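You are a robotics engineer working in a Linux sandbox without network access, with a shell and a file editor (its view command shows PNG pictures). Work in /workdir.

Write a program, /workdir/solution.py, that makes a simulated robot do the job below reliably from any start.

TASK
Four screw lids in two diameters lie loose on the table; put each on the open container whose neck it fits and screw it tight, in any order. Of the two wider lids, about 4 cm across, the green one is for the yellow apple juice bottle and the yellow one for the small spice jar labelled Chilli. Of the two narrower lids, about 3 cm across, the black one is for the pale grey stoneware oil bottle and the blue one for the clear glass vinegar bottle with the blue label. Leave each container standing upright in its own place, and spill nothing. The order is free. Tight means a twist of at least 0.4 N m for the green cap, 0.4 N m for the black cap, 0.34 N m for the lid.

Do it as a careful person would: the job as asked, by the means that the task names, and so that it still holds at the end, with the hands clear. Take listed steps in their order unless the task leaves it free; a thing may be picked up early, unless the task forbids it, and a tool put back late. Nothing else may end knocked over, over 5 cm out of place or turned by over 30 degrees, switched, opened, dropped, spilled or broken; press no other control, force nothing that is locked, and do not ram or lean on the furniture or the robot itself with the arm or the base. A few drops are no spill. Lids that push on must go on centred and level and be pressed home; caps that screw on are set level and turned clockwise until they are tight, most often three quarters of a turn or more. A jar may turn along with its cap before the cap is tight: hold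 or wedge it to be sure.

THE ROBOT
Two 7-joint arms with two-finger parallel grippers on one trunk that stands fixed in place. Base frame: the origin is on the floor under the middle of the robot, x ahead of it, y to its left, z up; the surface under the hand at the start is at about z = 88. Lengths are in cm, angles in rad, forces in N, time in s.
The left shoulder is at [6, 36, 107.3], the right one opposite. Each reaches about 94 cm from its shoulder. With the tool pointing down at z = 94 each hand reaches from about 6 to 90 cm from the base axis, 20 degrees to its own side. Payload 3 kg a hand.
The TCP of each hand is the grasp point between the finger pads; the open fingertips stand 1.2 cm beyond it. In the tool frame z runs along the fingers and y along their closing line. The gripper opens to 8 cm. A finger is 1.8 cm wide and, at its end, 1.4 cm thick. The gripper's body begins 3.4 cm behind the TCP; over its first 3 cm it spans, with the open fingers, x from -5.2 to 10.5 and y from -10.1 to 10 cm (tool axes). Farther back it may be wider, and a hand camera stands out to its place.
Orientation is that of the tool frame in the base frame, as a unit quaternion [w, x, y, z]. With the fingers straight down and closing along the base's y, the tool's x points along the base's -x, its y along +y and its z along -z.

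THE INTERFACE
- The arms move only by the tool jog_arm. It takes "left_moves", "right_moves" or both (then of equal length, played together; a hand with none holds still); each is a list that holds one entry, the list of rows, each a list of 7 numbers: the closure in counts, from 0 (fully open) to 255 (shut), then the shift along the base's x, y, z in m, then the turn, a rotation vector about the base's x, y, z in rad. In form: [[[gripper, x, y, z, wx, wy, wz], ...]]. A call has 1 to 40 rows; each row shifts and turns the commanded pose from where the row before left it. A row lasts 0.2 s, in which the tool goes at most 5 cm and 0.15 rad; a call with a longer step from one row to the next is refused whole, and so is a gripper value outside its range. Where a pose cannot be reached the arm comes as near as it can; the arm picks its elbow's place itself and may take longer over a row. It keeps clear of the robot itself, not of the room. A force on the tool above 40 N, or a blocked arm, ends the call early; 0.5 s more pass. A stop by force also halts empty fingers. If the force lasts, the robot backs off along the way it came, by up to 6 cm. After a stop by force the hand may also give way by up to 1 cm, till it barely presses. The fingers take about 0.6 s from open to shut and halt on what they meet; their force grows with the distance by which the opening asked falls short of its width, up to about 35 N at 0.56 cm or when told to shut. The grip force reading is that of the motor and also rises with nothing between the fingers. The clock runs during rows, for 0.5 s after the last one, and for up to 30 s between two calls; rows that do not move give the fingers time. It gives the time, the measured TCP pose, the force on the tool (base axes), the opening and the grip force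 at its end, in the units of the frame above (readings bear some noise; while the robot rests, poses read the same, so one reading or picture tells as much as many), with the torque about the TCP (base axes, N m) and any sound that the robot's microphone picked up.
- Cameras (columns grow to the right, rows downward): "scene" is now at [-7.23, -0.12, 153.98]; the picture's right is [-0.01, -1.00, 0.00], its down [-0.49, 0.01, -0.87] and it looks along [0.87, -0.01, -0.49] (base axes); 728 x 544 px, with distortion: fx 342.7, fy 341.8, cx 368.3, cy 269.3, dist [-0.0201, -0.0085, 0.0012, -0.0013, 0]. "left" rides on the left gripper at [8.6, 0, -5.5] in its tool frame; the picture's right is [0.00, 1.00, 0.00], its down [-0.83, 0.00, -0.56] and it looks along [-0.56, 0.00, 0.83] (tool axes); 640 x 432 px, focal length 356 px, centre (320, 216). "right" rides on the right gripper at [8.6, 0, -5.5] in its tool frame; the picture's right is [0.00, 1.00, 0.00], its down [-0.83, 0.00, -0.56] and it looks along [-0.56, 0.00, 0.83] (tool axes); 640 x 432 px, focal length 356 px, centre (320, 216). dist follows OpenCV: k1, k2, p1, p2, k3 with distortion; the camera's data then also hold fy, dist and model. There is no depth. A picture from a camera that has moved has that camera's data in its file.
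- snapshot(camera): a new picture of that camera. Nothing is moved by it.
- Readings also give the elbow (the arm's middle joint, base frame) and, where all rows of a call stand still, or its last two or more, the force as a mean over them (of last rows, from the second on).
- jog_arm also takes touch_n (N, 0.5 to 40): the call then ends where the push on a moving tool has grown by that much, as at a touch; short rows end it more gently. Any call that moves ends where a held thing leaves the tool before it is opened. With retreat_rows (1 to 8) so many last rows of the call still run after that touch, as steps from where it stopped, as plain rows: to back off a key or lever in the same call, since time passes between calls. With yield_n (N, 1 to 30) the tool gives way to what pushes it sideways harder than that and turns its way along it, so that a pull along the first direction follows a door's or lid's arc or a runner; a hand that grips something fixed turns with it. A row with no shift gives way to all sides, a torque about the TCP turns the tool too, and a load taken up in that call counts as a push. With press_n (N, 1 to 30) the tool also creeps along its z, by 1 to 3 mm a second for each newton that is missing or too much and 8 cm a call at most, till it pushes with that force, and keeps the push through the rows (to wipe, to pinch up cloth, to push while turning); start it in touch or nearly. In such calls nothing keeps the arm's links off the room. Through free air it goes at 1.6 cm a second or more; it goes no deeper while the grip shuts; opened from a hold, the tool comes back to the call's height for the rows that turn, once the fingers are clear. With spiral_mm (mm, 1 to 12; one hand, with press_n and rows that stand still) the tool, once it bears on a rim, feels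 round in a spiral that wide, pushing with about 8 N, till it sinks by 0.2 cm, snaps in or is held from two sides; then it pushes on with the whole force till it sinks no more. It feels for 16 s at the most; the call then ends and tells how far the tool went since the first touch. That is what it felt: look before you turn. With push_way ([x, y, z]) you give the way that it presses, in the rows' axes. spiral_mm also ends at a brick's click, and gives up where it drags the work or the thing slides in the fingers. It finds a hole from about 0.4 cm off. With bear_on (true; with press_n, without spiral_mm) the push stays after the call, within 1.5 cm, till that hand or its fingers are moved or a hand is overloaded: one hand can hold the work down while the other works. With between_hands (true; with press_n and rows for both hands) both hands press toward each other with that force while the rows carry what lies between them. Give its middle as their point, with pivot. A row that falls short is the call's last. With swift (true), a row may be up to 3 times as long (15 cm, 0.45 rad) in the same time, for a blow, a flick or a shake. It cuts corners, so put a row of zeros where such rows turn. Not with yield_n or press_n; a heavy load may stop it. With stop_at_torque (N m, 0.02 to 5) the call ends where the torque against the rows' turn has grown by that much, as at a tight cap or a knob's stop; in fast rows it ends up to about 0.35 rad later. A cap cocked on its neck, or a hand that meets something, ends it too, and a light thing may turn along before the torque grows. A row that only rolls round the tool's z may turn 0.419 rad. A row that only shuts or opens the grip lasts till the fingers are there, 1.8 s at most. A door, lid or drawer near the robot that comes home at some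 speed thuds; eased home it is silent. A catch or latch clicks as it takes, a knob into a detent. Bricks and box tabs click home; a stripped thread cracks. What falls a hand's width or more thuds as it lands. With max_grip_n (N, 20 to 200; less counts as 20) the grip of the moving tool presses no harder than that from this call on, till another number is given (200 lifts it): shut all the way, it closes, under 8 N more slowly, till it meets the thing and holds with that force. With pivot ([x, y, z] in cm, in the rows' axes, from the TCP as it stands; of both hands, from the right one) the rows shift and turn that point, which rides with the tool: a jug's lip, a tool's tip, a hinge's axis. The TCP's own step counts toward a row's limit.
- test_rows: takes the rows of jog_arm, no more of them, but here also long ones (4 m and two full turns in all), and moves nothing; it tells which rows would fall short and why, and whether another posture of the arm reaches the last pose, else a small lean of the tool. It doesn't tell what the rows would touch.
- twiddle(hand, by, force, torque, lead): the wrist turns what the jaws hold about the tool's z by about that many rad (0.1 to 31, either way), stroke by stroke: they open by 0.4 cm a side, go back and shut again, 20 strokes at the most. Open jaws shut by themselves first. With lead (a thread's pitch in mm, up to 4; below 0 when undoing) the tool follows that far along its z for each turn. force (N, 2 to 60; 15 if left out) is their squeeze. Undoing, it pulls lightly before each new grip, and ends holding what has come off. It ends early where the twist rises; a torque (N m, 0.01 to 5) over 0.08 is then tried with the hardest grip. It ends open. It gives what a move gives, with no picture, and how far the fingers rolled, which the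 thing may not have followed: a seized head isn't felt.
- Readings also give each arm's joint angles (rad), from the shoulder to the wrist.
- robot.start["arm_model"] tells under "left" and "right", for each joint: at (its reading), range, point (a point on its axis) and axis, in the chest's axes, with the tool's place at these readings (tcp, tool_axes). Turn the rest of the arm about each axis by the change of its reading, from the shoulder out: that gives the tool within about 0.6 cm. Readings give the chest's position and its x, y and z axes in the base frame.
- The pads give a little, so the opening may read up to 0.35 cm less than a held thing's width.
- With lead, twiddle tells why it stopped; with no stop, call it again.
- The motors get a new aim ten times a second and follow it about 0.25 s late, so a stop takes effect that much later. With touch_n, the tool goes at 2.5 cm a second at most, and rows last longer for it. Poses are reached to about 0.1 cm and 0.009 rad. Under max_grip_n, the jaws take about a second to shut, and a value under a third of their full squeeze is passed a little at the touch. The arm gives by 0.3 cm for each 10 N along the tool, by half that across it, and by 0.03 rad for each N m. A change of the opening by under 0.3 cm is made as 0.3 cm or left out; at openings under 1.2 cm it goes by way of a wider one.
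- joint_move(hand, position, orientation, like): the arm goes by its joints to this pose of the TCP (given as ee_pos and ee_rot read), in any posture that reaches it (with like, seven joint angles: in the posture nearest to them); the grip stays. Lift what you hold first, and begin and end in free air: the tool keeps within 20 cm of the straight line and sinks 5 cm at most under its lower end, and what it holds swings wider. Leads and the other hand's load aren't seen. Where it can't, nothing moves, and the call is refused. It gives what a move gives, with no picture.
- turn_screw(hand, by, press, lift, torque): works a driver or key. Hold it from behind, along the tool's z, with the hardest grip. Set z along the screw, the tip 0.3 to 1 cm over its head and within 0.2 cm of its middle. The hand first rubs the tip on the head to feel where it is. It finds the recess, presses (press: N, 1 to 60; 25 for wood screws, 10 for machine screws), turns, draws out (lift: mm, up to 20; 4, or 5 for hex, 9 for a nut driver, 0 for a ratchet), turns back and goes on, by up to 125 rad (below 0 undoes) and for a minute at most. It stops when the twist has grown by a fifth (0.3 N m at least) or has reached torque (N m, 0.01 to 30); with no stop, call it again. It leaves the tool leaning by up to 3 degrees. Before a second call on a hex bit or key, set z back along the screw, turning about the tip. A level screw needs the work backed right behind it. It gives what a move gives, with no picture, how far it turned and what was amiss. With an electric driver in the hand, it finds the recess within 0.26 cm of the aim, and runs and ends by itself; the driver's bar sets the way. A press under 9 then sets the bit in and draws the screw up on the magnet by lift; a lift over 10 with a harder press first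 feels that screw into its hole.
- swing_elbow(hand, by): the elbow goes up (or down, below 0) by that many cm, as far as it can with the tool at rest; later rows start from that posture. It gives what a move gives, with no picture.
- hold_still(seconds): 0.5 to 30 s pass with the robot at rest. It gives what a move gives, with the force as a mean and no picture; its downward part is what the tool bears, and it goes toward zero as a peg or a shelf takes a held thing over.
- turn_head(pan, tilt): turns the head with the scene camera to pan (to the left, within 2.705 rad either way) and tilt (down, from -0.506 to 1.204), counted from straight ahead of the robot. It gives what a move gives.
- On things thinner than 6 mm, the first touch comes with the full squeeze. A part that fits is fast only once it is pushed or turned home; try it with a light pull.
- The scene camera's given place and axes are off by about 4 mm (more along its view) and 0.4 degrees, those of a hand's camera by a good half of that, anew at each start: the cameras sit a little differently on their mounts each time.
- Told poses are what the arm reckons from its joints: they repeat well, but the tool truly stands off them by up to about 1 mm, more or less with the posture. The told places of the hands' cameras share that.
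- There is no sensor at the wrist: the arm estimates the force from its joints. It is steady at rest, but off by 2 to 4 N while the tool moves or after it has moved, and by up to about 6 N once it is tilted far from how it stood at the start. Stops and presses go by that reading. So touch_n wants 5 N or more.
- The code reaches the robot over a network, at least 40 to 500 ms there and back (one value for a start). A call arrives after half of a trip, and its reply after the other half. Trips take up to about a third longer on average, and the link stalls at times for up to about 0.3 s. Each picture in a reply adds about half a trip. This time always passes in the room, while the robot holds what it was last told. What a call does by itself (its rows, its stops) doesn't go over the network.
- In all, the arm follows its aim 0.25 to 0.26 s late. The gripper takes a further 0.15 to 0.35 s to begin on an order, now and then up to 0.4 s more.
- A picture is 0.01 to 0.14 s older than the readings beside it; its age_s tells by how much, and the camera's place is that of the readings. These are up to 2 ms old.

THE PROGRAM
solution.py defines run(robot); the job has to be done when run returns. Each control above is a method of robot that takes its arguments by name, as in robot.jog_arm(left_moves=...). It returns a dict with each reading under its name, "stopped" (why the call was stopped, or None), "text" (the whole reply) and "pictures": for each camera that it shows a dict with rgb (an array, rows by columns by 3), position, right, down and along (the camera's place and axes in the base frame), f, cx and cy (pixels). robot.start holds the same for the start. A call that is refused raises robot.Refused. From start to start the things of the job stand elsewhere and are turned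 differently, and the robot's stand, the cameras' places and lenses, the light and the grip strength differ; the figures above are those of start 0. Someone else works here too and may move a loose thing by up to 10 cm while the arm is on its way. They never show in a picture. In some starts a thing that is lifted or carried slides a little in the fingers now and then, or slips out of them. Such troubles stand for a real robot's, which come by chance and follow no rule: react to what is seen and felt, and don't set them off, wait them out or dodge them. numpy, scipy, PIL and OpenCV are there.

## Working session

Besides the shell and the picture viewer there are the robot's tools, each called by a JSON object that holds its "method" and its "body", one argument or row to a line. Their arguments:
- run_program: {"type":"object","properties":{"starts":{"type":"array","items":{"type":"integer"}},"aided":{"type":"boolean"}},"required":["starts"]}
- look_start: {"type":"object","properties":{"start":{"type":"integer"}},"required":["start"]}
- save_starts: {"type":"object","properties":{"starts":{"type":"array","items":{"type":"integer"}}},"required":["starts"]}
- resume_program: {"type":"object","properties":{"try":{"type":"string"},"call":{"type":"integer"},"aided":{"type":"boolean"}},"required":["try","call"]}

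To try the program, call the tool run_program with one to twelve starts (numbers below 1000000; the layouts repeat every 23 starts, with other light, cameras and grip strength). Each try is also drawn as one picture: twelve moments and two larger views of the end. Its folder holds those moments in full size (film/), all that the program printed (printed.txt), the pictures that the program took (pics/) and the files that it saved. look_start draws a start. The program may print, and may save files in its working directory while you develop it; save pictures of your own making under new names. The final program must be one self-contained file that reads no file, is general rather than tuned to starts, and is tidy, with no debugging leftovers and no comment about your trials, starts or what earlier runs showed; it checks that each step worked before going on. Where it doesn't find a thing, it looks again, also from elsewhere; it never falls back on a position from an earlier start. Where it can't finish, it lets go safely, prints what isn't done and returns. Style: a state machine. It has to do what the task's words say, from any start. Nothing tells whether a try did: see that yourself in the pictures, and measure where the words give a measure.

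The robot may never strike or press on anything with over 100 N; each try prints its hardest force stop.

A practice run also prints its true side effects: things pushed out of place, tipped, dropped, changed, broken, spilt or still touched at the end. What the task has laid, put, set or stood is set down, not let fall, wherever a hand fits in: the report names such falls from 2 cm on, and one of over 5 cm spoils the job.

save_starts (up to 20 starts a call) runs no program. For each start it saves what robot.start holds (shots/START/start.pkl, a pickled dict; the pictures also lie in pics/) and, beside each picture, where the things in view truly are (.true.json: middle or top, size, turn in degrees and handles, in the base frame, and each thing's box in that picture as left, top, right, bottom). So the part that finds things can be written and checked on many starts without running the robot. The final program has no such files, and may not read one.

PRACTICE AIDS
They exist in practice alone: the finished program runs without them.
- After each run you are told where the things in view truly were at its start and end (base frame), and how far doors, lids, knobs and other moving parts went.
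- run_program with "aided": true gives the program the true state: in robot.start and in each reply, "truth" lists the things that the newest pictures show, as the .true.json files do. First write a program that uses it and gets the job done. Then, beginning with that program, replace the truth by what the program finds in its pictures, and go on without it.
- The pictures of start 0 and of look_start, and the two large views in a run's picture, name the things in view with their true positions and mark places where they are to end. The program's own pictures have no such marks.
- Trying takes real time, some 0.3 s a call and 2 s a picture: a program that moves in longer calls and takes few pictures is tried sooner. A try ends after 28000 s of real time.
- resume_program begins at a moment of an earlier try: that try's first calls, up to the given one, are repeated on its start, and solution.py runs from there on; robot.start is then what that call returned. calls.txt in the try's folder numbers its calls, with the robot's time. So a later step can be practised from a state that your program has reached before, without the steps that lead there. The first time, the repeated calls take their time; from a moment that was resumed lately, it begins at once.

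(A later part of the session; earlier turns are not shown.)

{"method": "run_program", "body": {
  "starts": [260,261,262,263,264,265,266,267,268,269,270,271],
  "aided": false
}}

```text
start 260: the program ran to its end; ended at 753 s after 340 calls; force stops 0; side effects: none; picture: runs/043_start260/film.png
truly, at the start (base frame, cm): apple juice bottle middle [50.2, 17.3, 97.9], turned -87.0 degrees; stoneware oil bottle middle [59.0, 10.0, 98.6], turned -90.0 degrees; condiment bottle middle [46.6, -26.6, 99.6], turned -3.0 degrees; spice jar middle [52.1, -1.7, 93.0], turned 123.0 degrees; lid middle [45.0, -18.0, 88.9], turned -90.0 degrees
truly, at the end (base frame, cm): apple juice bottle middle [49.9, 17.4, 97.9], turned -88.0 degrees; stoneware oil bottle middle [59.0, 10.3, 98.6], turned -89.0 degrees; condiment bottle middle [46.6, -26.6, 99.6], turned -3.0 degrees; spice jar middle [51.9, -1.7, 93.0], turned 125.0 degrees; lid middle [46.6, -26.6, 110.7], turned -36.0 degrees; green cap middle [49.9, 17.4, 107.3], turned 41.0 degrees; black cap middle [59.0, 10.3, 108.8], turned 17.0 degrees

start 261: the program ran to its end; ended at 610 s after 268 calls; force stops 0; side effects: none; picture: runs/043_start261/film.png
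truly, at the start (base frame, cm): apple juice bottle middle [46.2, 46.2, 97.9], turned -85.0 degrees; stoneware oil bottle middle [61.2, 16.1, 98.6], turned 159.0 degrees; condiment bottle middle [60.8, -33.4, 99.6], turned -83.0 degrees; spice jar middle [56.3, -7.4, 93.0], turned -105.0 degrees; green cap middle [50.0, 30.0, 88.8], turned -90.0 degrees; lid middle [50.0, -13.0, 88.9], turned -90.0 degrees; lid middle [50.0, 1.0, 88.9], turned -90.0 degrees; black cap middle [50.0, 15.0, 88.8], turned -90.0 degrees
truly, at the end (base frame, cm): apple juice bottle middle [46.1, 46.2, 97.9], turned -85.0 degrees; stoneware oil bottle middle [61.2, 16.2, 98.6], turned 158.0 degrees; condiment bottle middle [61.0, -33.3, 99.6], turned -87.0 degrees; spice jar middle [56.3, -7.3, 93.0], turned -106.0 degrees; green cap middle [46.1, 46.2, 107.3], turned -45.0 degrees; lid middle [61.0, -33.3, 110.7], turned -172.0 degrees; black cap middle [61.2, 16.2, 108.9], turned 63.0 degrees

start 262: the program ran to its end; ended at 912 s after 370 calls; force stops 0; side effects: none; picture: runs/043_start262/film.png
truly, at the start (base frame, cm): apple juice bottle middle [39.8, 17.5, 97.9], turned -15.0 degrees; stoneware oil bottle middle [54.0, 28.2, 98.6], turned -48.0 degrees; condiment bottle middle [49.0, -35.0, 99.6], turned 77.0 degrees; spice jar middle [52.4, 15.8, 93.0], turned -157.0 degrees; green cap middle [45.0, 25.0, 88.8], turned -90.0 degrees; black cap middle [45.0, 10.0, 88.8], turned -90.0 degrees; red cherry middle [71.1, 36.7, 89.6], turned -149.0 degrees; lid middle [45.0, -18.0, 88.9], turned -90.0 degrees; red cherry middle [70.5, 39.3, 89.6], turned 160.0 degrees; red cherry middle [73.4, 35.4, 89.6], turned -90.0 degrees; lime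 middle [80.0, -29.5, 92.4], turned -87.0 degrees; lime middle [83.3, -24.2, 92.5], turned -92.0 degrees; red cherry middle [73.5, 38.4, 89.6], turned -100.0 degrees
truly, at the end (base frame, cm): apple juice bottle middle [39.9, 17.5, 97.9], turned -17.0 degrees; stoneware oil bottle middle [54.0, 28.1, 98.6], turned -44.0 degrees; condiment bottle middle [48.9, -34.9, 99.6], turned 76.0 degrees; spice jar middle [52.5, 15.7, 93.0], turned -156.0 degrees; lid middle [48.9, -34.9, 110.7], turned 34.0 degrees; black cap middle [54.0, 28.1, 108.8], turned 18.0 degrees; green cap middle [39.9, 17.5, 107.4], turned -44.0 degrees; lid middle [52.5, 15.7, 97.4], turned -47.0 degrees

start 263: the program ran to its end; ended at 809 s after 351 calls; force stops 0; side effects: none; picture: runs/043_start263/film.png
truly, at the start (base frame, cm): apple juice bottle middle [50.4, 38.0, 97.9], turned -120.0 degrees; stoneware oil bottle middle [58.9, 16.7, 98.6], turned 31.0 degrees; condiment bottle middle [60.4, -27.4, 99.6], turned 177.0 degrees; spice jar middle [51.6, -15.4, 93.0], turned 13.0 degrees; lid middle [50.0, -23.0, 88.9], turned -90.0 degrees; lid middle [50.0, -9.0, 88.9], turned -90.0 degrees; green cap middle [50.0, 20.0, 88.8], turned -90.0 degrees
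truly, at the end (base frame, cm): apple juice bottle middle [50.4, 38.0, 97.9], turned -120.0 degrees; stoneware oil bottle middle [58.8, 16.4, 98.6], turned 26.0 degrees; condiment bottle middle [60.3, -27.6, 99.6], turned 173.0 degrees; spice jar middle [51.6, -15.4, 93.0], turned 9.0 degrees; green cap middle [50.4, 38.0, 107.4], turned -93.0 degrees; lid middle [60.3, -27.6, 110.7], turned 180.0 degrees; black cap middle [58.8, 16.4, 108.9], turned 60.0 degrees; lid middle [51.6, -15.4, 97.4], turned -174.0 degrees

start 264: the program ran to its end; ended at 639 s after 274 calls; force stops 0; side effects: none; picture: runs/043_start264/film.png
truly, at the start (base frame, cm): apple juice bottle middle [44.3, 39.6, 97.9], turned 101.0 degrees; stoneware oil bottle middle [55.8, 17.3, 98.6], turned 137.0 degrees; condiment bottle middle [52.4, -3.6, 99.6], turned 10.0 degrees; spice jar middle [51.6, -22.1, 93.0], turned -49.0 degrees; lid middle [45.0, -13.0, 88.9], turned -90.0 degrees; lid middle [45.0, 1.0, 88.9], turned -90.0 degrees; red cherry middle [71.1, 41.7, 89.6], turned -149.0 degrees; red cherry middle [73.4, 40.4, 89.6], turned -90.0 degrees; green cap middle [45.0, 30.0, 88.8], turned -90.0 degrees; red cherry middle [70.5, 44.3, 89.6], turned 160.0 degrees; red cherry middle [73.5, 43.4, 89.6], turned -100.0 degrees; white cherry bowl middle [73.5, 43.5, 90.1], turned -90.0 degrees; red cherry middle [75.8, 41.6, 89.6], turned -41.0 degrees; red cherry middle [72.3, 46.3, 89.6], turned 110.0 degrees; red cherry middle [74.9, 46.0, 89.6], turned 55.0 degrees; red cherry middle [76.8, 44.3, 89.6], turned 11.0 degrees
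truly, at the end (base frame, cm): apple juice bottle middle [44.5, 39.7, 97.9], turned 100.0 degrees; stoneware oil bottle middle [55.7, 17.4, 98.6], turned 137.0 degrees; condiment bottle middle [52.3, -3.5, 99.6], turned 10.0 degrees; spice jar middle [51.7, -22.2, 93.0], turned -55.0 degrees; green cap middle [44.5, 39.7, 107.4], turned -115.0 degrees; black cap middle [55.7, 17.4, 108.8], turned 77.0 degrees; lid middle [51.7, -22.2, 97.5], turned -123.0 degrees; lid middle [52.3, -3.5, 110.7], turned -125.0 degrees

start 265: the program ran to its end; ended at 672 s after 294 calls; force stops 0; side effects: none; picture: runs/043_start265/film.png
truly, at the start (base frame, cm): apple juice bottle middle [57.5, 38.5, 97.9], turned -156.0 degrees; stoneware oil bottle middle [61.8, 22.1, 98.6], turned -95.0 degrees; condiment bottle middle [58.0, -39.4, 99.6], turned 14.0 degrees; spice jar middle [60.0, -11.2, 93.0], turned 48.0 degrees; green cap middle [50.0, 20.0, 88.8], turned -90.0 degrees; lid middle [50.0, -23.0, 88.9], turned -90.0 degrees; red cherry middle [75.5, 34.3, 89.6], turned 160.0 degrees; red cherry middle [76.1, 31.7, 89.6], turned -149.0 degrees; lid middle [50.0, -9.0, 88.9], turned -90.0 degrees; black cap middle [50.0, 5.0, 88.8], turned -90.0 degrees; red cherry middle [78.4, 30.4, 89.6], turned -90.0 degrees; red cherry middle [77.3, 36.3, 89.6], turned 110.0 degrees; red cherry middle [78.5, 33.4, 89.6], turned -100.0 degrees; white cherry bowl middle [78.5, 33.5, 90.1], turned -90.0 degrees
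truly, at the end (base frame, cm): apple juice bottle middle [57.6, 38.4, 97.9], turned -157.0 degrees; stoneware oil bottle middle [61.8, 22.1, 98.6], turned -95.0 degrees; condiment bottle middle [58.1, -39.4, 99.6], turned 13.0 degrees; spice jar middle [60.2, -11.2, 93.0], turned 47.0 degrees; lid middle [58.1, -39.4, 110.7], turned 65.0 degrees; green cap middle [57.6, 38.4, 107.3], turned -111.0 degrees; black cap middle [61.8, 22.1, 108.9], turned -95.0 degrees

start 266: the program ran to its end; ended at 610 s after 268 calls; force stops 0; side effects: none; picture: runs/043_start266/film.png
truly, at the start (base frame, cm): apple juice bottle middle [46.7, 41.2, 97.9], turned 175.0 degrees; stoneware oil bottle middle [56.2, 15.7, 98.6], turned 21.0 degrees; condiment bottle middle [40.2, -30.2, 99.6], turned -14.0 degrees; spice jar middle [51.6, -2.6, 93.0], turned 117.0 degrees; green cap middle [45.0, 25.0, 88.8], turned -90.0 degrees; black cap middle [45.0, 10.0, 88.8], turned -90.0 degrees; lid middle [45.0, -18.0, 88.9], turned -90.0 degrees; lid middle [45.0, -4.0, 88.9], turned -90.0 degrees; red cherry middle [71.1, 36.7, 89.6], turned -149.0 degrees; red cherry middle [70.5, 39.3, 89.6], turned 160.0 degrees; red cherry middle [73.4, 35.4, 89.6], turned -90.0 degrees
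truly, at the end (base frame, cm): apple juice bottle middle [46.6, 41.3, 97.9], turned 175.0 degrees; stoneware oil bottle middle [56.1, 15.9, 98.6], turned 22.0 degrees; condiment bottle middle [40.2, -30.2, 99.6], turned -14.0 degrees; spice jar middle [51.6, -2.6, 93.0], turned 116.0 degrees; lid middle [40.2, -30.2, 110.7], turned -33.0 degrees; green cap middle [46.6, 41.3, 107.3], turned -89.0 degrees; black cap middle [56.1, 15.9, 108.9], turned -178.0 degrees

start 267: the program ran to its end; ended at 809 s after 364 calls; force stops 0; side effects: none; picture: runs/043_start267/film.png
truly, at the start (base frame, cm): apple juice bottle middle [59.6, 33.1, 97.9], turned 143.0 degrees; stoneware oil bottle middle [54.9, 12.3, 98.6], turned 74.0 degrees; condiment bottle middle [63.1, -21.6, 99.6], turned -35.0 degrees; spice jar middle [56.4, -1.1, 93.0], turned -94.0 degrees; lid middle [55.0, -23.0, 88.9], turned -90.0 degrees; lid middle [55.0, -9.0, 88.9], turned -90.0 degrees; green cap middle [55.0, 20.0, 88.8], turned -90.0 degrees
truly, at the end (base frame, cm): apple juice bottle middle [59.6, 33.1, 97.9], turned 143.0 degrees; stoneware oil bottle middle [55.1, 12.2, 98.6], turned 75.0 degrees; condiment bottle middle [63.1, -21.6, 99.6], turned -35.0 degrees; spice jar middle [56.5, -1.1, 93.0], turned -98.0 degrees; green cap middle [59.6, 33.1, 107.3], turned -79.0 degrees; lid middle [63.1, -21.6, 110.7], turned -176.0 degrees; black cap middle [55.1, 12.2, 108.8], turned 74.0 degrees
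CARRY: the right hand does not have the spice jar in its grip

start 268: the program ran to its end; ended at 694 s after 272 calls; force stops 0; side effects: none; picture: runs/043_start268/film.png
truly, at the start (base frame, cm): apple juice bottle middle [64.9, 34.0, 97.9], turned 124.0 degrees; stoneware oil bottle middle [62.1, 6.1, 98.6], turned -3.0 degrees; condiment bottle middle [62.0, -35.5, 99.6], turned 48.0 degrees; spice jar middle [63.9, -13.5, 93.0], turned 50.0 degrees; black cap middle [55.0, 10.0, 88.8], turned -90.0 degrees; green cap middle [55.0, 25.0, 88.8], turned -90.0 degrees; lid middle [55.0, -18.0, 88.9], turned -90.0 degrees
truly, at the end (base frame, cm): apple juice bottle middle [64.9, 33.9, 97.9], turned 124.0 degrees; stoneware oil bottle middle [62.0, 6.1, 98.6], turned -4.0 degrees; condiment bottle middle [62.0, -35.7, 99.6], turned 48.0 degrees; spice jar middle [63.8, -13.7, 93.0], turned 49.0 degrees; lid middle [62.0, -35.7, 110.7], turned 109.0 degrees; green cap middle [64.9, 33.9, 107.3], turned -116.0 degrees

start 269: the program ran to its end; ended at 897 s after 364 calls; force stops 0; side effects: none; picture: runs/043_start269/film.png
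truly, at the start (base frame, cm): apple juice bottle middle [46.1, 44.1, 97.9], turned 157.0 degrees; stoneware oil bottle middle [56.5, 23.1, 98.6], turned -92.0 degrees; condiment bottle middle [55.4, -33.0, 99.6], turned -124.0 degrees; spice jar middle [44.6, 16.2, 93.0], turned 90.0 degrees; green cap middle [50.0, 30.0, 88.8], turned -90.0 degrees; lid middle [50.0, -13.0, 88.9], turned -90.0 degrees; lid middle [50.0, 1.0, 88.9], turned -90.0 degrees
truly, at the end (base frame, cm): apple juice bottle middle [46.2, 43.8, 97.9], turned 147.0 degrees; stoneware oil bottle middle [56.5, 23.0, 98.6], turned -92.0 degrees; condiment bottle middle [55.3, -32.8, 99.6], turned -130.0 degrees; spice jar middle [44.5, 15.9, 93.0], turned 90.0 degrees; green cap middle [46.2, 43.8, 107.4], turned -95.0 degrees; lid middle [55.3, -32.8, 110.7], turned 83.0 degrees; black cap middle [56.5, 23.0, 108.9], turned 43.0 degrees; lid middle [44.5, 15.9, 97.4], turned -42.0 degrees

start 270: the program ran to its end; ended at 639 s after 266 calls; force stops 0; side effects: none; picture: runs/043_start270/film.png
truly, at the start (base frame, cm): apple juice bottle middle [60.2, 36.8, 97.9], turned -117.0 degrees; stoneware oil bottle middle [57.1, 17.0, 98.6], turned -92.0 degrees; condiment bottle middle [57.8, -26.0, 99.6], turned -33.0 degrees; spice jar middle [57.4, 0.6, 93.0], turned 147.0 degrees; lid middle [50.0, -18.0, 88.9], turned -90.0 degrees; lid middle [50.0, -4.0, 88.9], turned -90.0 degrees; lime middle [85.0, -29.5, 92.4], turned -87.0 degrees; lime middle [88.3, -24.2, 92.5], turned -92.0 degrees; lime middle [86.4, -37.1, 92.5], turned -90.0 degrees
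truly, at the end (base frame, cm): apple juice bottle middle [60.5, 36.6, 97.9], turned -113.0 degrees; stoneware oil bottle middle [57.3, 16.9, 98.6], turned -95.0 degrees; condiment bottle middle [57.8, -25.9, 99.6], turned -35.0 degrees; spice jar middle [57.4, 0.6, 93.0], turned 145.0 degrees; lid middle [57.8, -25.9, 110.7], turned 178.0 degrees; green cap middle [60.5, 36.6, 107.4], turned -107.0 degrees; black cap middle [57.3, 16.9, 108.8], turned 99.0 degrees

start 271: the program ran to its end; ended at 838 s after 337 calls; force stops 0; side effects: none; picture: runs/043_start271/film.png
truly, at the start (base frame, cm): apple juice bottle middle [58.4, 24.3, 97.9], turned -37.0 degrees; stoneware oil bottle middle [60.3, 7.9, 98.6], turned -62.0 degrees; condiment bottle middle [57.8, -17.9, 99.6], turned -125.0 degrees; spice jar middle [46.9, -11.8, 93.0], turned 107.0 degrees; lid middle [50.0, -18.0, 88.9], turned -90.0 degrees; lid middle [50.0, -4.0, 88.9], turned -90.0 degrees
truly, at the end (base frame, cm): apple juice bottle middle [58.4, 24.3, 97.9], turned -38.0 degrees; stoneware oil bottle middle [60.2, 7.9, 98.6], turned -63.0 degrees; condiment bottle middle [57.9, -18.0, 99.6], turned -126.0 degrees; spice jar middle [47.3, -11.8, 93.0], turned 106.0 degrees; green cap middle [58.4, 24.3, 107.4], turned -179.0 degrees; lid middle [57.9, -18.0, 110.7], turned -137.0 degrees; lid middle [47.3, -11.8, 97.4], turned -14.0 degrees; black cap middle [60.2, 7.9, 108.9], turned -174.0 degrees
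```

```bash
cd /workdir/dev; for f in ../runs/043*/printed.txt; do echo "$f: $(cat $f)"; done; cat endsheet.py; python3 endsheet.py '043*'
```

```text
../runs/043_start260/printed.txt: 
../runs/043_start261/printed.txt: 
../runs/043_start262/printed.txt: 
../runs/043_start263/printed.txt: 
../runs/043_start264/printed.txt: 
../runs/043_start265/printed.txt: 
../runs/043_start266/printed.txt: 
../runs/043_start267/printed.txt: CARRY: the right hand does not have the spice jar in its grip
../runs/043_start268/printed.txt: 
../runs/043_start269/printed.txt: 
../runs/043_start270/printed.txt: 
../runs/043_start271/printed.txt: 
import sys,glob,cv2,numpy as np,json
ims=[]
for d in sorted(glob.glob(f'/workdir/runs/{sys.argv[1]}')):
    f=sorted(glob.glob(d+'/pics/*_scene.png'))[-1]; im=cv2.imread(f)
    im=cv2.resize(im[140:340,110:630],None,fx=1.25,fy=1.25,interpolation=cv2.INTER_CUBIC)
    cv2.putText(im,d.split('start')[-1],(5,20),0,0.7,(255,255,255),2); ims.append(im)
while len(ims)%3: ims.append(0*ims[0])
cv2.imwrite('/workdir/out/a.png',np.vstack([np.hstack(ims[i:i+3]) for i in range(0,len(ims),3)]))
```

View /workdir/out/a.png

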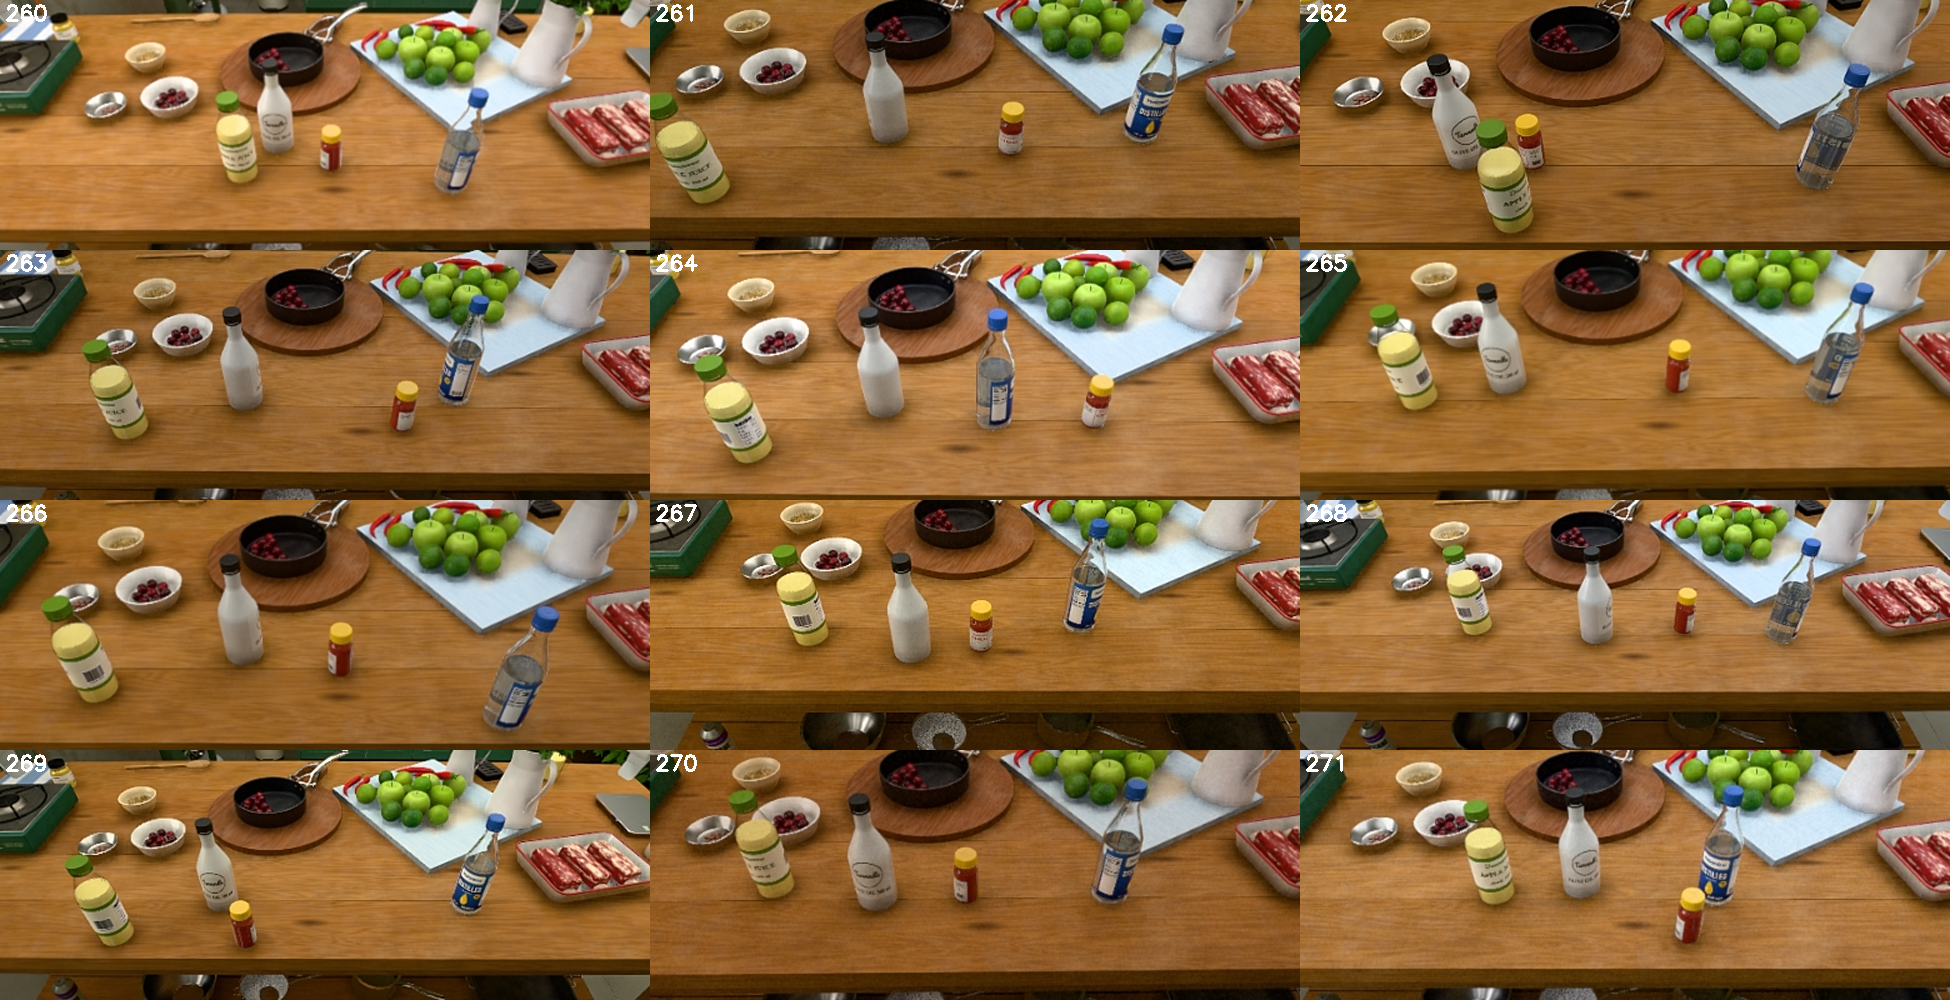

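```bash
cd /workdir/runs/043_start267; ls; ls film | head -20; ls pics | wc -l; cut -c1-200 calls.txt | sed -n 1,60p
```

```text
calls.txt
film
film.png
pics
printed.txt
solution.py
00_0s.png
01_41s.png
02_78s.png
03_120s.png
04_167s.png
05_227s.png
06_280s.png
07_382s.png
08_522s.png
09_636s.png
10_738s.png
11_809s.png
100
1 1.2 s turn_head
2 2.6 s joint_move
3 4.0 s joint_move
4 5.7 s joint_move
5 7.4 s joint_move
6 7.5 s snapshot
7 7.8 s snapshot
8 7.9 s snapshot
9 18.5 s jog_arm
10 20.5 s joint_move
11 21.7 s joint_move
12 28.7 s jog_arm
13 28.8 s snapshot
14 30.8 s jog_arm
15 32.6 s jog_arm
16 34.4 s jog_arm
17 39.4 s jog_arm
18 40.7 s joint_move
19 42.0 s joint_move
20 43.2 s jog_arm
21 45.7 s joint_move
22 48.0 s joint_move
23 54.6 s jog_arm
24 54.7 s snapshot
25 56.2 s jog_arm
26 59.4 s jog_arm
27 61.0 s jog_arm
28 63.3 s joint_move
29 66.0 s joint_move
30 67.6 s jog_arm
31 67.7 s snapshot
32 69.0 s jog_arm
33 70.4 s jog_arm
34 73.0 s jog_arm
35 78.3 s jog_arm
36 82.3 s jog_arm
37 83.9 s jog_arm
38 86.3 s jog_arm
39 87.9 s jog_arm
40 91.9 s jog_arm
41 93.5 s jog_arm
42 95.9 s jog_arm
43 97.6 s jog_arm
44 102.0 s jog_arm
45 103.6 s jog_arm
46 106.0 s jog_arm
47 107.6 s jog_arm
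48 111.6 s jog_arm
49 113.2 s jog_arm
50 115.6 s jog_arm
51 117.4 s jog_arm
52 120.0 s jog_arm
53 121.6 s jog_arm
54 123.0 s jog_arm
55 125.1 s jog_arm
56 126.3 s jog_arm
57 127.5 s jog_arm
58 128.8 s jog_arm
59 130.0 s jog_arm
60 133.1 s jog_arm
```

```bash
cd /workdir; sed -n 1,420p solution.py
```

```text
"""Screw four loose lids onto their containers with a two-armed robot.

One hand holds a container from the side while the other sets the lid on it
and turns it tight. A container that the two hands cannot share where it
stands is moved to a free spot first and put back afterwards. The job is a
state machine (class Job); any setback leads through RELEASE to a new survey.

Lengths are in cm, angles in rad, and poses are 4 x 4 matrices in the base frame.
"""
from contextlib import suppress
from copy import deepcopy
from dataclasses import dataclass, replace
from enum import Enum, auto
from functools import cache
from itertools import islice, product

import cv2
import numpy as np
from scipy import ndimage
from scipy.spatial.transform import Rotation

TABLE = 88.0
HANDS = ("left", "right")
OTHER = {"left": "right", "right": "left"}


class Setback(Exception):
    """A step did not work out as planned."""


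# ---------------------------------------------------------------- the things

@dataclass
class Drum:
    """What the cameras see of a thing: an upright cylinder between two heights over the table.

    `colour` is that of its top, `bands` are the heights of lines round its side, and `neck` is
    a second drum whose edges show in a close view.
    """
    radius: float
    low: float
    high: float
    colour: str
    side_colours: tuple = ()
    bands: tuple = ()
    neck: "Drum" = None

    def lifted(self, height):
        return replace(self, low=self.low + height, high=self.high + height)


@dataclass(eq=False)
class Thing:
    """A round thing on the table; its profile lists (height, radius) upwards."""
    name: str
    profile: tuple
    drum: Drum
    xy: np.ndarray = None
    home: np.ndarray = None
    handled: bool = False       # whether the robot may have moved it since it was last seen

    @property
    def look(self):
        return self.drum

    def seen_at(self, xy):
        self.xy, self.handled = xy, False

    @property
    def height(self):
        return self.profile[-1][0]

    @property
    def radius(self):
        return self.profile[0][1]

    def radius_at(self, height):
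        return np.interp(height, *np.transpose(self.profile))

    @property
    def top(self):
        """Height and diameter of the part that is gripped from above."""
        return self.profile[-1][0], 2 * self.profile[-1][1]

    def cylinders(self):
        """Rows of (x, y, radius, top z) that enclose the thing."""
        levels = np.arange(self.profile[1][0], self.height, 1.5)
        rows = [(self.radius_at(h), min(h + 1.5, self.height)) for h in levels]
        rows += [(self.radius, self.profile[1][0]), (self.top[1] / 2, self.top[0])]
        return [(*self.xy, radius, TABLE + height) for radius, height in rows]


@dataclass(eq=False)
class Lid(Thing):
    twist: float = 0.4          # at which it is tight, in N m
    upside_down: bool = False

    @property
    def top(self):
        return self.height, 2 * self.radius


@dataclass(eq=False)
class Container(Thing):
    lid: Lid = None
    collar: Drum = None
    hold_height: float = 8.3
    capped: bool = False
    turned: float = 0.0
    tight: bool = False
    failures: int = 0

    @property
    def top(self):
        if self.capped:
            return self.height + 0.4, 2 * self.lid.radius
        return super().top

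    @property
    def away(self):
        return self.xy is not None and np.linalg.norm(self.xy - self.home) > 2.0

    def seen_at(self, xy):
        """Its own place is where it first stood, or where someone else has put it since."""
        if self.xy is None or not (self.handled or self.away) and np.linalg.norm(xy - self.xy) > 2.0:
            self.home = xy
        super().seen_at(xy)

    @property
    def crown(self):
        """The drum of its lid on the neck."""
        return self.lid.drum.lifted(self.height + 0.4 - self.lid.height)

    @property
    def look(self):
        """The drum by which it is known; a wide lid hides the top of the body."""
        return self.crown if self.capped and self.lid.radius > 0.8 * self.radius else self.drum


def make_containers():
    """The four containers of the job, each with its lid."""

    def lid(colour, radius, height, twist, *side_colours):
        return Lid(f"{colour} lid", ((0, radius), (height, radius - 0.1)),
                   Drum(radius, 0.05, height, colour, side_colours), twist=twist)

    return [
        Container("oil bottle", ((0, 3.6), (11, 3.6), (13, 2.9), (16, 1.3), (21.3, 1.3)),
                  Drum(3.6, 0.3, 11.0, "pale", ("grey",)),
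                  lid=lid("black", 1.6, 1.6, 0.4, "dark"), collar=Drum(1.6, 19.7, 20.0, "black")),
        Container("apple juice bottle", ((0, 3.4), (13.5, 3.4), (17.5, 1.7), (19.8, 1.7)),
                  Drum(3.4, 0.7, 13.3, "juice", ("pale", "green"), (3.6, 4.35, 10.8, 11.6)),
                  lid=lid("green", 2.0, 1.6, 0.4), collar=Drum(2.0, 18.3, 18.6, "green")),
        Container("vinegar bottle", ((0, 3.3), (13, 3.3), (19, 1.3), (23.3, 1.3)),
                  Drum(3.3, 2.0, 12.5, "grey", ("pale", "blue"), (0.95, 2.95, 11.45, 12.35, 12.85)),
                  lid=lid("blue", 1.6, 1.8, 0.34), collar=Drum(1.58, 21.6, 21.9, "blue")),
        Container("spice jar", ((0, 2.15), (7.3, 2.15), (8.2, 1.68), (10, 1.68)),
                  Drum(2.12, 0.4, 7.2, "red", ("pale",), (5.75,), Drum(1.7, 9.3, 9.9, "grey", (), (10.15,))),
                  lid=lid("yellow", 1.95, 1.8, 0.34), hold_height=5.7),
    ]


# ---------------------------------------------------------------- arm geometry

def pose(position, axes):
    matrix = np.eye(4)
    matrix[:3, :3], matrix[:3, 3] = axes, position
    return matrix


def rot(axis, angle):
    return Rotation.from_rotvec(np.multiply.outer(angle, np.eye(3)["xyz".index(axis)])).as_matrix()


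def overhead(xy, z, yaw, lean=0.0):
    """Fingers down, the camera's side towards `yaw` and dipped by `lean`."""
    return pose([*xy, z], rot("z", yaw) @ rot("y", lean) @ np.diag([1.0, -1.0, -1.0]))


def sideways(xy, z, heading):
    """Fingers level and pointing along `heading`, the camera on top."""
    return overhead(xy, z, heading, -np.pi / 2)


def shifted(tool, shift):
    return pose(tool[:3, 3] + shift, tool[:3, :3])


def raised(tool, z):
    return pose([*tool[:2, 3], z], tool[:3, :3])


def difference(start, goal):
    """The shift and the rotation vector that lead from one pose to another."""
    turn = goal[..., :3, :3] @ np.swapaxes(start[..., :3, :3], -1, -2)
    return goal[..., :3, 3] - start[..., :3, 3], Rotation.from_matrix(turn).as_rotvec()


def interpolate(poses, step=3.0, turn_step=0.28):
    """Closely spaced poses along the straight ways from each of these to the next."""
    dense = [poses[0]]
    for start, goal in zip(poses, poses[1:]):
        shift, turn = difference(start, goal)
        count = int(max(np.linalg.norm(shift) / step, np.linalg.norm(turn) / turn_step)) + 1
        for part in np.arange(1, count + 1) / count:
            axes = Rotation.from_rotvec(part * turn).as_matrix() @ start[:3, :3]
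            dense.append(pose(start[:3, 3] + part * shift, axes))
    return np.array(dense)


# The right arm in modified Denavit-Hartenberg form; the left one is its mirror image.
SHOULDER = np.array([6.0, -36.0, 107.3])
LINKS = ((0, 0, 0), (0, 0, -1), (0, 31.6, 1), (8.25, 0, 1), (-8.25, 38.4, -1), (0, 0, 1), (8.8, 0, 1))
FLANGE_TO_TOOL = pose([0, 0, 20.7], rot("z", 0.75 * np.pi))
JOINT_SIGN = np.array([1, 1, 1, -1, 1, -1, 1.0])
JOINT_ZERO = np.array([0, 0, 0, 0, 0, np.pi, np.pi / 4])
JOINT_LOW = np.array([-2.862, -1.727, -2.862, 0.105, -2.862, -0.575, -3.647])
JOINT_HIGH = np.array([2.862, 1.727, 2.862, 3.036, 2.862, 3.124, 2.076])
MIRROR = np.diag([1.0, -1.0, 1.0, 1.0])


def shoulder(hand):
    return SHOULDER[:2] * (1, -1 if hand == "left" else 1)


def joint_margin(joints):
    return np.minimum(joints - JOINT_LOW, JOINT_HIGH - joints).min(-1)


def link_frames(hand, joints):
    """The frames of the seven links and of the tool, for each row of joint angles."""
    angles = np.atleast_2d(joints) * JOINT_SIGN + JOINT_ZERO
    frames = np.empty((len(angles), 8, 4, 4))
    frame = pose(SHOULDER, np.eye(3))
    for i, (offset, length, twist) in enumerate(LINKS):
        cos, sin, straight = np.cos(angles[:, i]), np.sin(angles[:, i]), 1 - abs(twist)
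        link = np.zeros((len(angles), 4, 4))
        link[:, :3, 0] = np.c_[cos, sin * straight, sin * twist]
        link[:, :3, 1] = np.c_[-sin, cos * straight, cos * twist]
        link[:, 1:3, 2] = -twist, straight
        link[:, :, 3] = offset, -length * twist, length * straight, 1
        frames[:, i] = frame = frame @ link
    frames[:, 7] = frame @ FLANGE_TO_TOOL
    if hand == "left":
        frames = MIRROR @ frames
        frames[:, 7] = frames[:, 7] @ MIRROR
    return frames


def follow(hand, joints, goal):
    """Where the joints go when the tool is jogged to a nearby pose, and whether it gets there."""
    sign = JOINT_SIGN * (-1 if hand == "left" else 1)
    for _ in range(4):
        frames = link_frames(hand, joints)
        shift, turn = difference(frames[:, 7], goal)
        error = np.hstack([shift / 50, turn])
        axes = frames[:, :7, :3, 2] * sign[:, None]
        levers = frames[:, 7:, :3, 3] - frames[:, :7, :3, 3]
        jacobian = np.concatenate([np.cross(axes, levers) / 50, axes], 2)
        normal = jacobian.transpose(0, 2, 1) @ jacobian + 1e-4 * np.eye(6)
        change = (jacobian @ np.linalg.solve(normal, error[..., None]))[..., 0]
        joints = joints + np.clip(change, -0.3, 0.3)
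    return joints, np.linalg.norm(error, axis=1) < 2e-3


def postures(hand, goal, samples=96):
    """Joint angles that reach a pose, solved in closed form for a range of wrist rolls."""
    flange = (MIRROR @ goal @ MIRROR if hand == "left" else goal) @ np.linalg.inv(FLANGE_TO_TOOL)
    up, back = rot("x", np.pi / 2), rot("x", -np.pi / 2)
    q7 = np.tile(np.linspace(-2.86, 2.86, samples), 4)
    wrist_flip, shoulder_flip = np.repeat([0, 1, 0, 1], samples), np.repeat([1, 1, -1, -1], samples)
    wrist = flange[:3, :3] @ (up @ rot("z", q7)).transpose(0, 2, 1)
    reach = np.einsum("nji,nj->ni", wrist, SHOULDER - flange[:3, 3] + 8.8 * wrist[:, :, 0])
    upper, fore = np.hypot(8.25, 31.6), np.hypot(8.25, 38.4)
    cos4 = (upper ** 2 + fore ** 2 - (reach ** 2).sum(1)) / (2 * upper * fore)
    q4 = np.arccos(np.clip(cos4, -1, 1)) - np.arctan2(38.4, -8.25) + np.arctan2(-31.6, -8.25)
    span = rot("z", -q4) @ [-8.25, -31.6, 0] - [-8.25, 38.4, 0]
    sin5 = reach[:, 2] / span[:, 0]
    q5 = np.arcsin(np.clip(sin5, -1, 1))
    q5 = np.where(wrist_flip, np.sign(q5) * np.pi - q5, q5)
    q6 = np.arctan2(span[:, 1], span[:, 0] * np.cos(q5)) - np.arctan2(reach[:, 1], reach[:, 0])
    q6 = (q6 + 1) % (2 * np.pi) - 1
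    arm = wrist @ (up @ rot("z", q4) @ back @ rot("z", q5) @ up @ rot("z", q6)).transpose(0, 2, 1)
    q1 = np.arctan2(shoulder_flip * arm[:, 1, 2], shoulder_flip * arm[:, 0, 2])
    q2 = shoulder_flip * np.arccos(np.clip(arm[:, 2, 2], -1, 1))
    q3 = np.arctan2(shoulder_flip * arm[:, 2, 1], -shoulder_flip * arm[:, 2, 0])
    joints = (np.c_[q1, q2, q3, q4, q5, q6, q7] - JOINT_ZERO) * JOINT_SIGN
    return joints[(abs(cos4) < 1) & (abs(sin5) < 1) & (joint_margin(joints) > 0.15)]


# The robot's shape as balls: (link, x, y, z, radius) on the arm, (x, y, z, radius) on the tool.
ARM_BALLS = np.array([
    (1, 0, -7, 3, 6.3), (1, 0, -14, 0, 6), (2, 0, 0, -9, 6), (2, 4, 3, -3, 6), (2, 8.25, 6, 0, 6),
    (3, 0, 0, 5.5, 6), (3, -4, 5, 2.5, 6), (3, -8.25, 9.5, 0, 5.8), (4, 0, 0, -24, 5.8),
    (4, 0, 2, -20, 5.5), (4, 0, 6, -16, 4.4), (4, 0, 8, -11, 4), (4, 0, 8.5, -6, 4.2),
    (4, 0, 8, 0, 5.3), (4, 0, 4, 0, 5.3), (5, 0, 0, 0.8, 5.2), (5, 4.5, 0, 0.5, 5)])
HAND_BALLS = np.array([
    *product([0], [0], [-14, -17.5, -21, -24.5], [4.6]),
    *product([0], [-7.5, -4.8, 4.8, 7.5], [-13], [2.4]),
    *product([0], np.linspace(-8, 8, 7), [-6.7, -9.5], [2.3]),
    *product([-1, 1], np.linspace(-9.1, 9.1, 11), [-4.4], [1.05]),
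    *product([-4.55], [-1, 1], [-5.1, -6.2, -7.3], [0.7]),
    (8.9, 0, -6.5, 2), (6.5, 0, -7.7, 0.8), (4.5, 0, -8.5, 0.8)])
FINGER_BALLS = np.array([(0, 0.7, 0.3, 1), (0, 1.5, -1.3, 1.05), (0, 2, -2.7, 1.05)])


def hand_balls(tools, opening):
    """Rows of (x, y, z, radius) for each tool pose; the fingers' six come last."""
    finger = FINGER_BALLS + (0, opening / 2, 0, 0)
    balls = np.vstack([HAND_BALLS, finger, finger * (1, -1, 1, 1)])
    centres = balls[:, :3] @ np.swapaxes(tools[..., :3, :3], -1, -2) + tools[..., None, :3, 3]
    return np.concatenate([centres, np.broadcast_to(balls[:, 3:], centres[..., :1].shape)], -1)


def arm_balls(frames):
    """Rows of (x, y, z, radius) for each set of link frames."""
    frames = frames[:, ARM_BALLS[:, 0].astype(int)]
    centres = np.einsum("nsij,sj->nsi", frames[..., :3, :3], ARM_BALLS[:, 1:4]) + frames[..., :3, 3]
    return np.concatenate([centres, np.broadcast_to(ARM_BALLS[:, 4:], centres[..., :1].shape)], -1)


def body_balls(hand, joints, opening):
    frames = link_frames(hand, joints)
    return np.concatenate([arm_balls(frames), hand_balls(frames[:, 7], opening)], 1)


def ball_gap(balls, others):
    """The least gap between each set of balls and a fixed set of others."""
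    a, b = balls[..., :3], others[:, :3]
    squared = (a ** 2).sum(-1)[..., None] + (b ** 2).sum(-1) - 2 * a @ b.T
    return (np.sqrt(np.maximum(squared, 0)) - others[:, 3] - balls[..., 3:]).min((-1, -2))


# ---------------------------------------------------------------- planning

HIGH = TABLE + 32           # an overhead hand passes over everything at this height
MARGINS = (1.4, 0.9)        # the gap that a plan keeps, and what it may settle for
CLUTTER_HEIGHT = 8.0
CARRY_LIFT = 0.9
STAND_OFF = 7.2             # the holding hand comes down this far short of its container
THREAD_DEPTH = 1.25         # a tight lid sits this much lower than one that lies on the rim
STROKE = 1.1                # a lid is turned this far between two grips
TIP = 0.27                  # a lid is laid down leaning by this much both ways
SCREW_LEANS = (0.0, 0.26)
PICK_LEANS = (0.0, 0.26, -0.26, 0.52, -0.52, -0.78)
YAW_STEP = np.pi / 12
GRID_X, GRID_Y = np.arange(20, 101, 1.0), np.arange(-80, 81, 1.0)
GRID = np.stack(np.meshgrid(GRID_X, GRID_Y, indexing="ij"), -1)
PARKED = np.array([0.0, -0.82, -0.09, 2.18, 0.06, 1.63, -0.7])
LOOKOUTS = np.array([[0.02, -0.46, 0.24, 1.93, 0.11, 1.66, 0.15],
                     [0.0, -0.3, -0.27, 1.85, 0.07, 1.6, -1.66]])


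def bearing(start, goal):
    return np.arctan2(goal[1] - start[1], goal[0] - start[0])


def direction(heading):
    return np.array([np.cos(heading), np.sin(heading)])


def fan(count):
    """0, 1, -1, 2, -2 ... steps of yaw."""
    return YAW_STEP * np.array(sorted(range(-count, count + 1), key=abs))


def fingertip_drop(lean):
    return 1.25 * np.cos(lean) + 0.9 * abs(np.sin(lean))


def grip_height(thing, lean):
    """The tool's z for taking a thing from above."""
    depth = thing.height - 0.3 if isinstance(thing, Lid) else 1.3
    return TABLE + thing.top[0] - depth + fingertip_drop(lean)


def rim_height(container, lean):
    """The tool's z when the lid in its fingers lies on the container's rim."""
    return grip_height(container.lid, lean) + container.height


def pick_opening(thing):
    return thing.top[1] + 2.0


class Layout:
    """Where the job's things stand and what else covers the table."""

    def __init__(self):
        self.containers = make_containers()
        self.lids = [container.lid for container in self.containers]
        self.clutter_gap = np.full(GRID.shape[:2], 99.0)
        self.front = GRID_X[-1]
        self.shunned = []       # routes on which something went wrong

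    @property
    def things(self):
        """All that is known to stand on the table."""
        return [thing for thing in self.containers + self.lids if thing.xy is not None]

    def clutter_distance(self, points):
        cells = np.rint(points[..., :2] - GRID[0, 0]).astype(int)
        cells = np.clip(cells, 0, np.array(GRID.shape[:2]) - 1)
        return self.clutter_gap[cells[..., 0], cells[..., 1]]

    def gap(self, balls, ignore):
        """The least gap between each set of balls and the things or the clutter."""
        rows = np.array([(0, 0, 0, 0)] + [row for thing in self.things if thing is not ignore
                                          for row in thing.cylinders()])
        x, y, z = (balls[..., i, None] for i in range(3))
        aside = np.maximum(np.hypot(x - rows[:, 0], y - rows[:, 1]) - rows[:, 2], 0)
        gaps = np.hypot(aside, np.maximum(z - rows[:, 3], 0)).min(-1)
        above = np.maximum(balls[..., 2] - TABLE - CLUTTER_HEIGHT, 0)
        gaps = np.minimum(gaps, np.hypot(self.clutter_distance(balls), above))
        return (gaps - balls[..., 3]).min(-1)

    def room(self, thing, points):
        """How much bare table would be left around a thing that stood at each point."""
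        gaps = np.minimum(self.clutter_distance(points), points[..., 0] - self.front + 1)
        for other in self.things:
```

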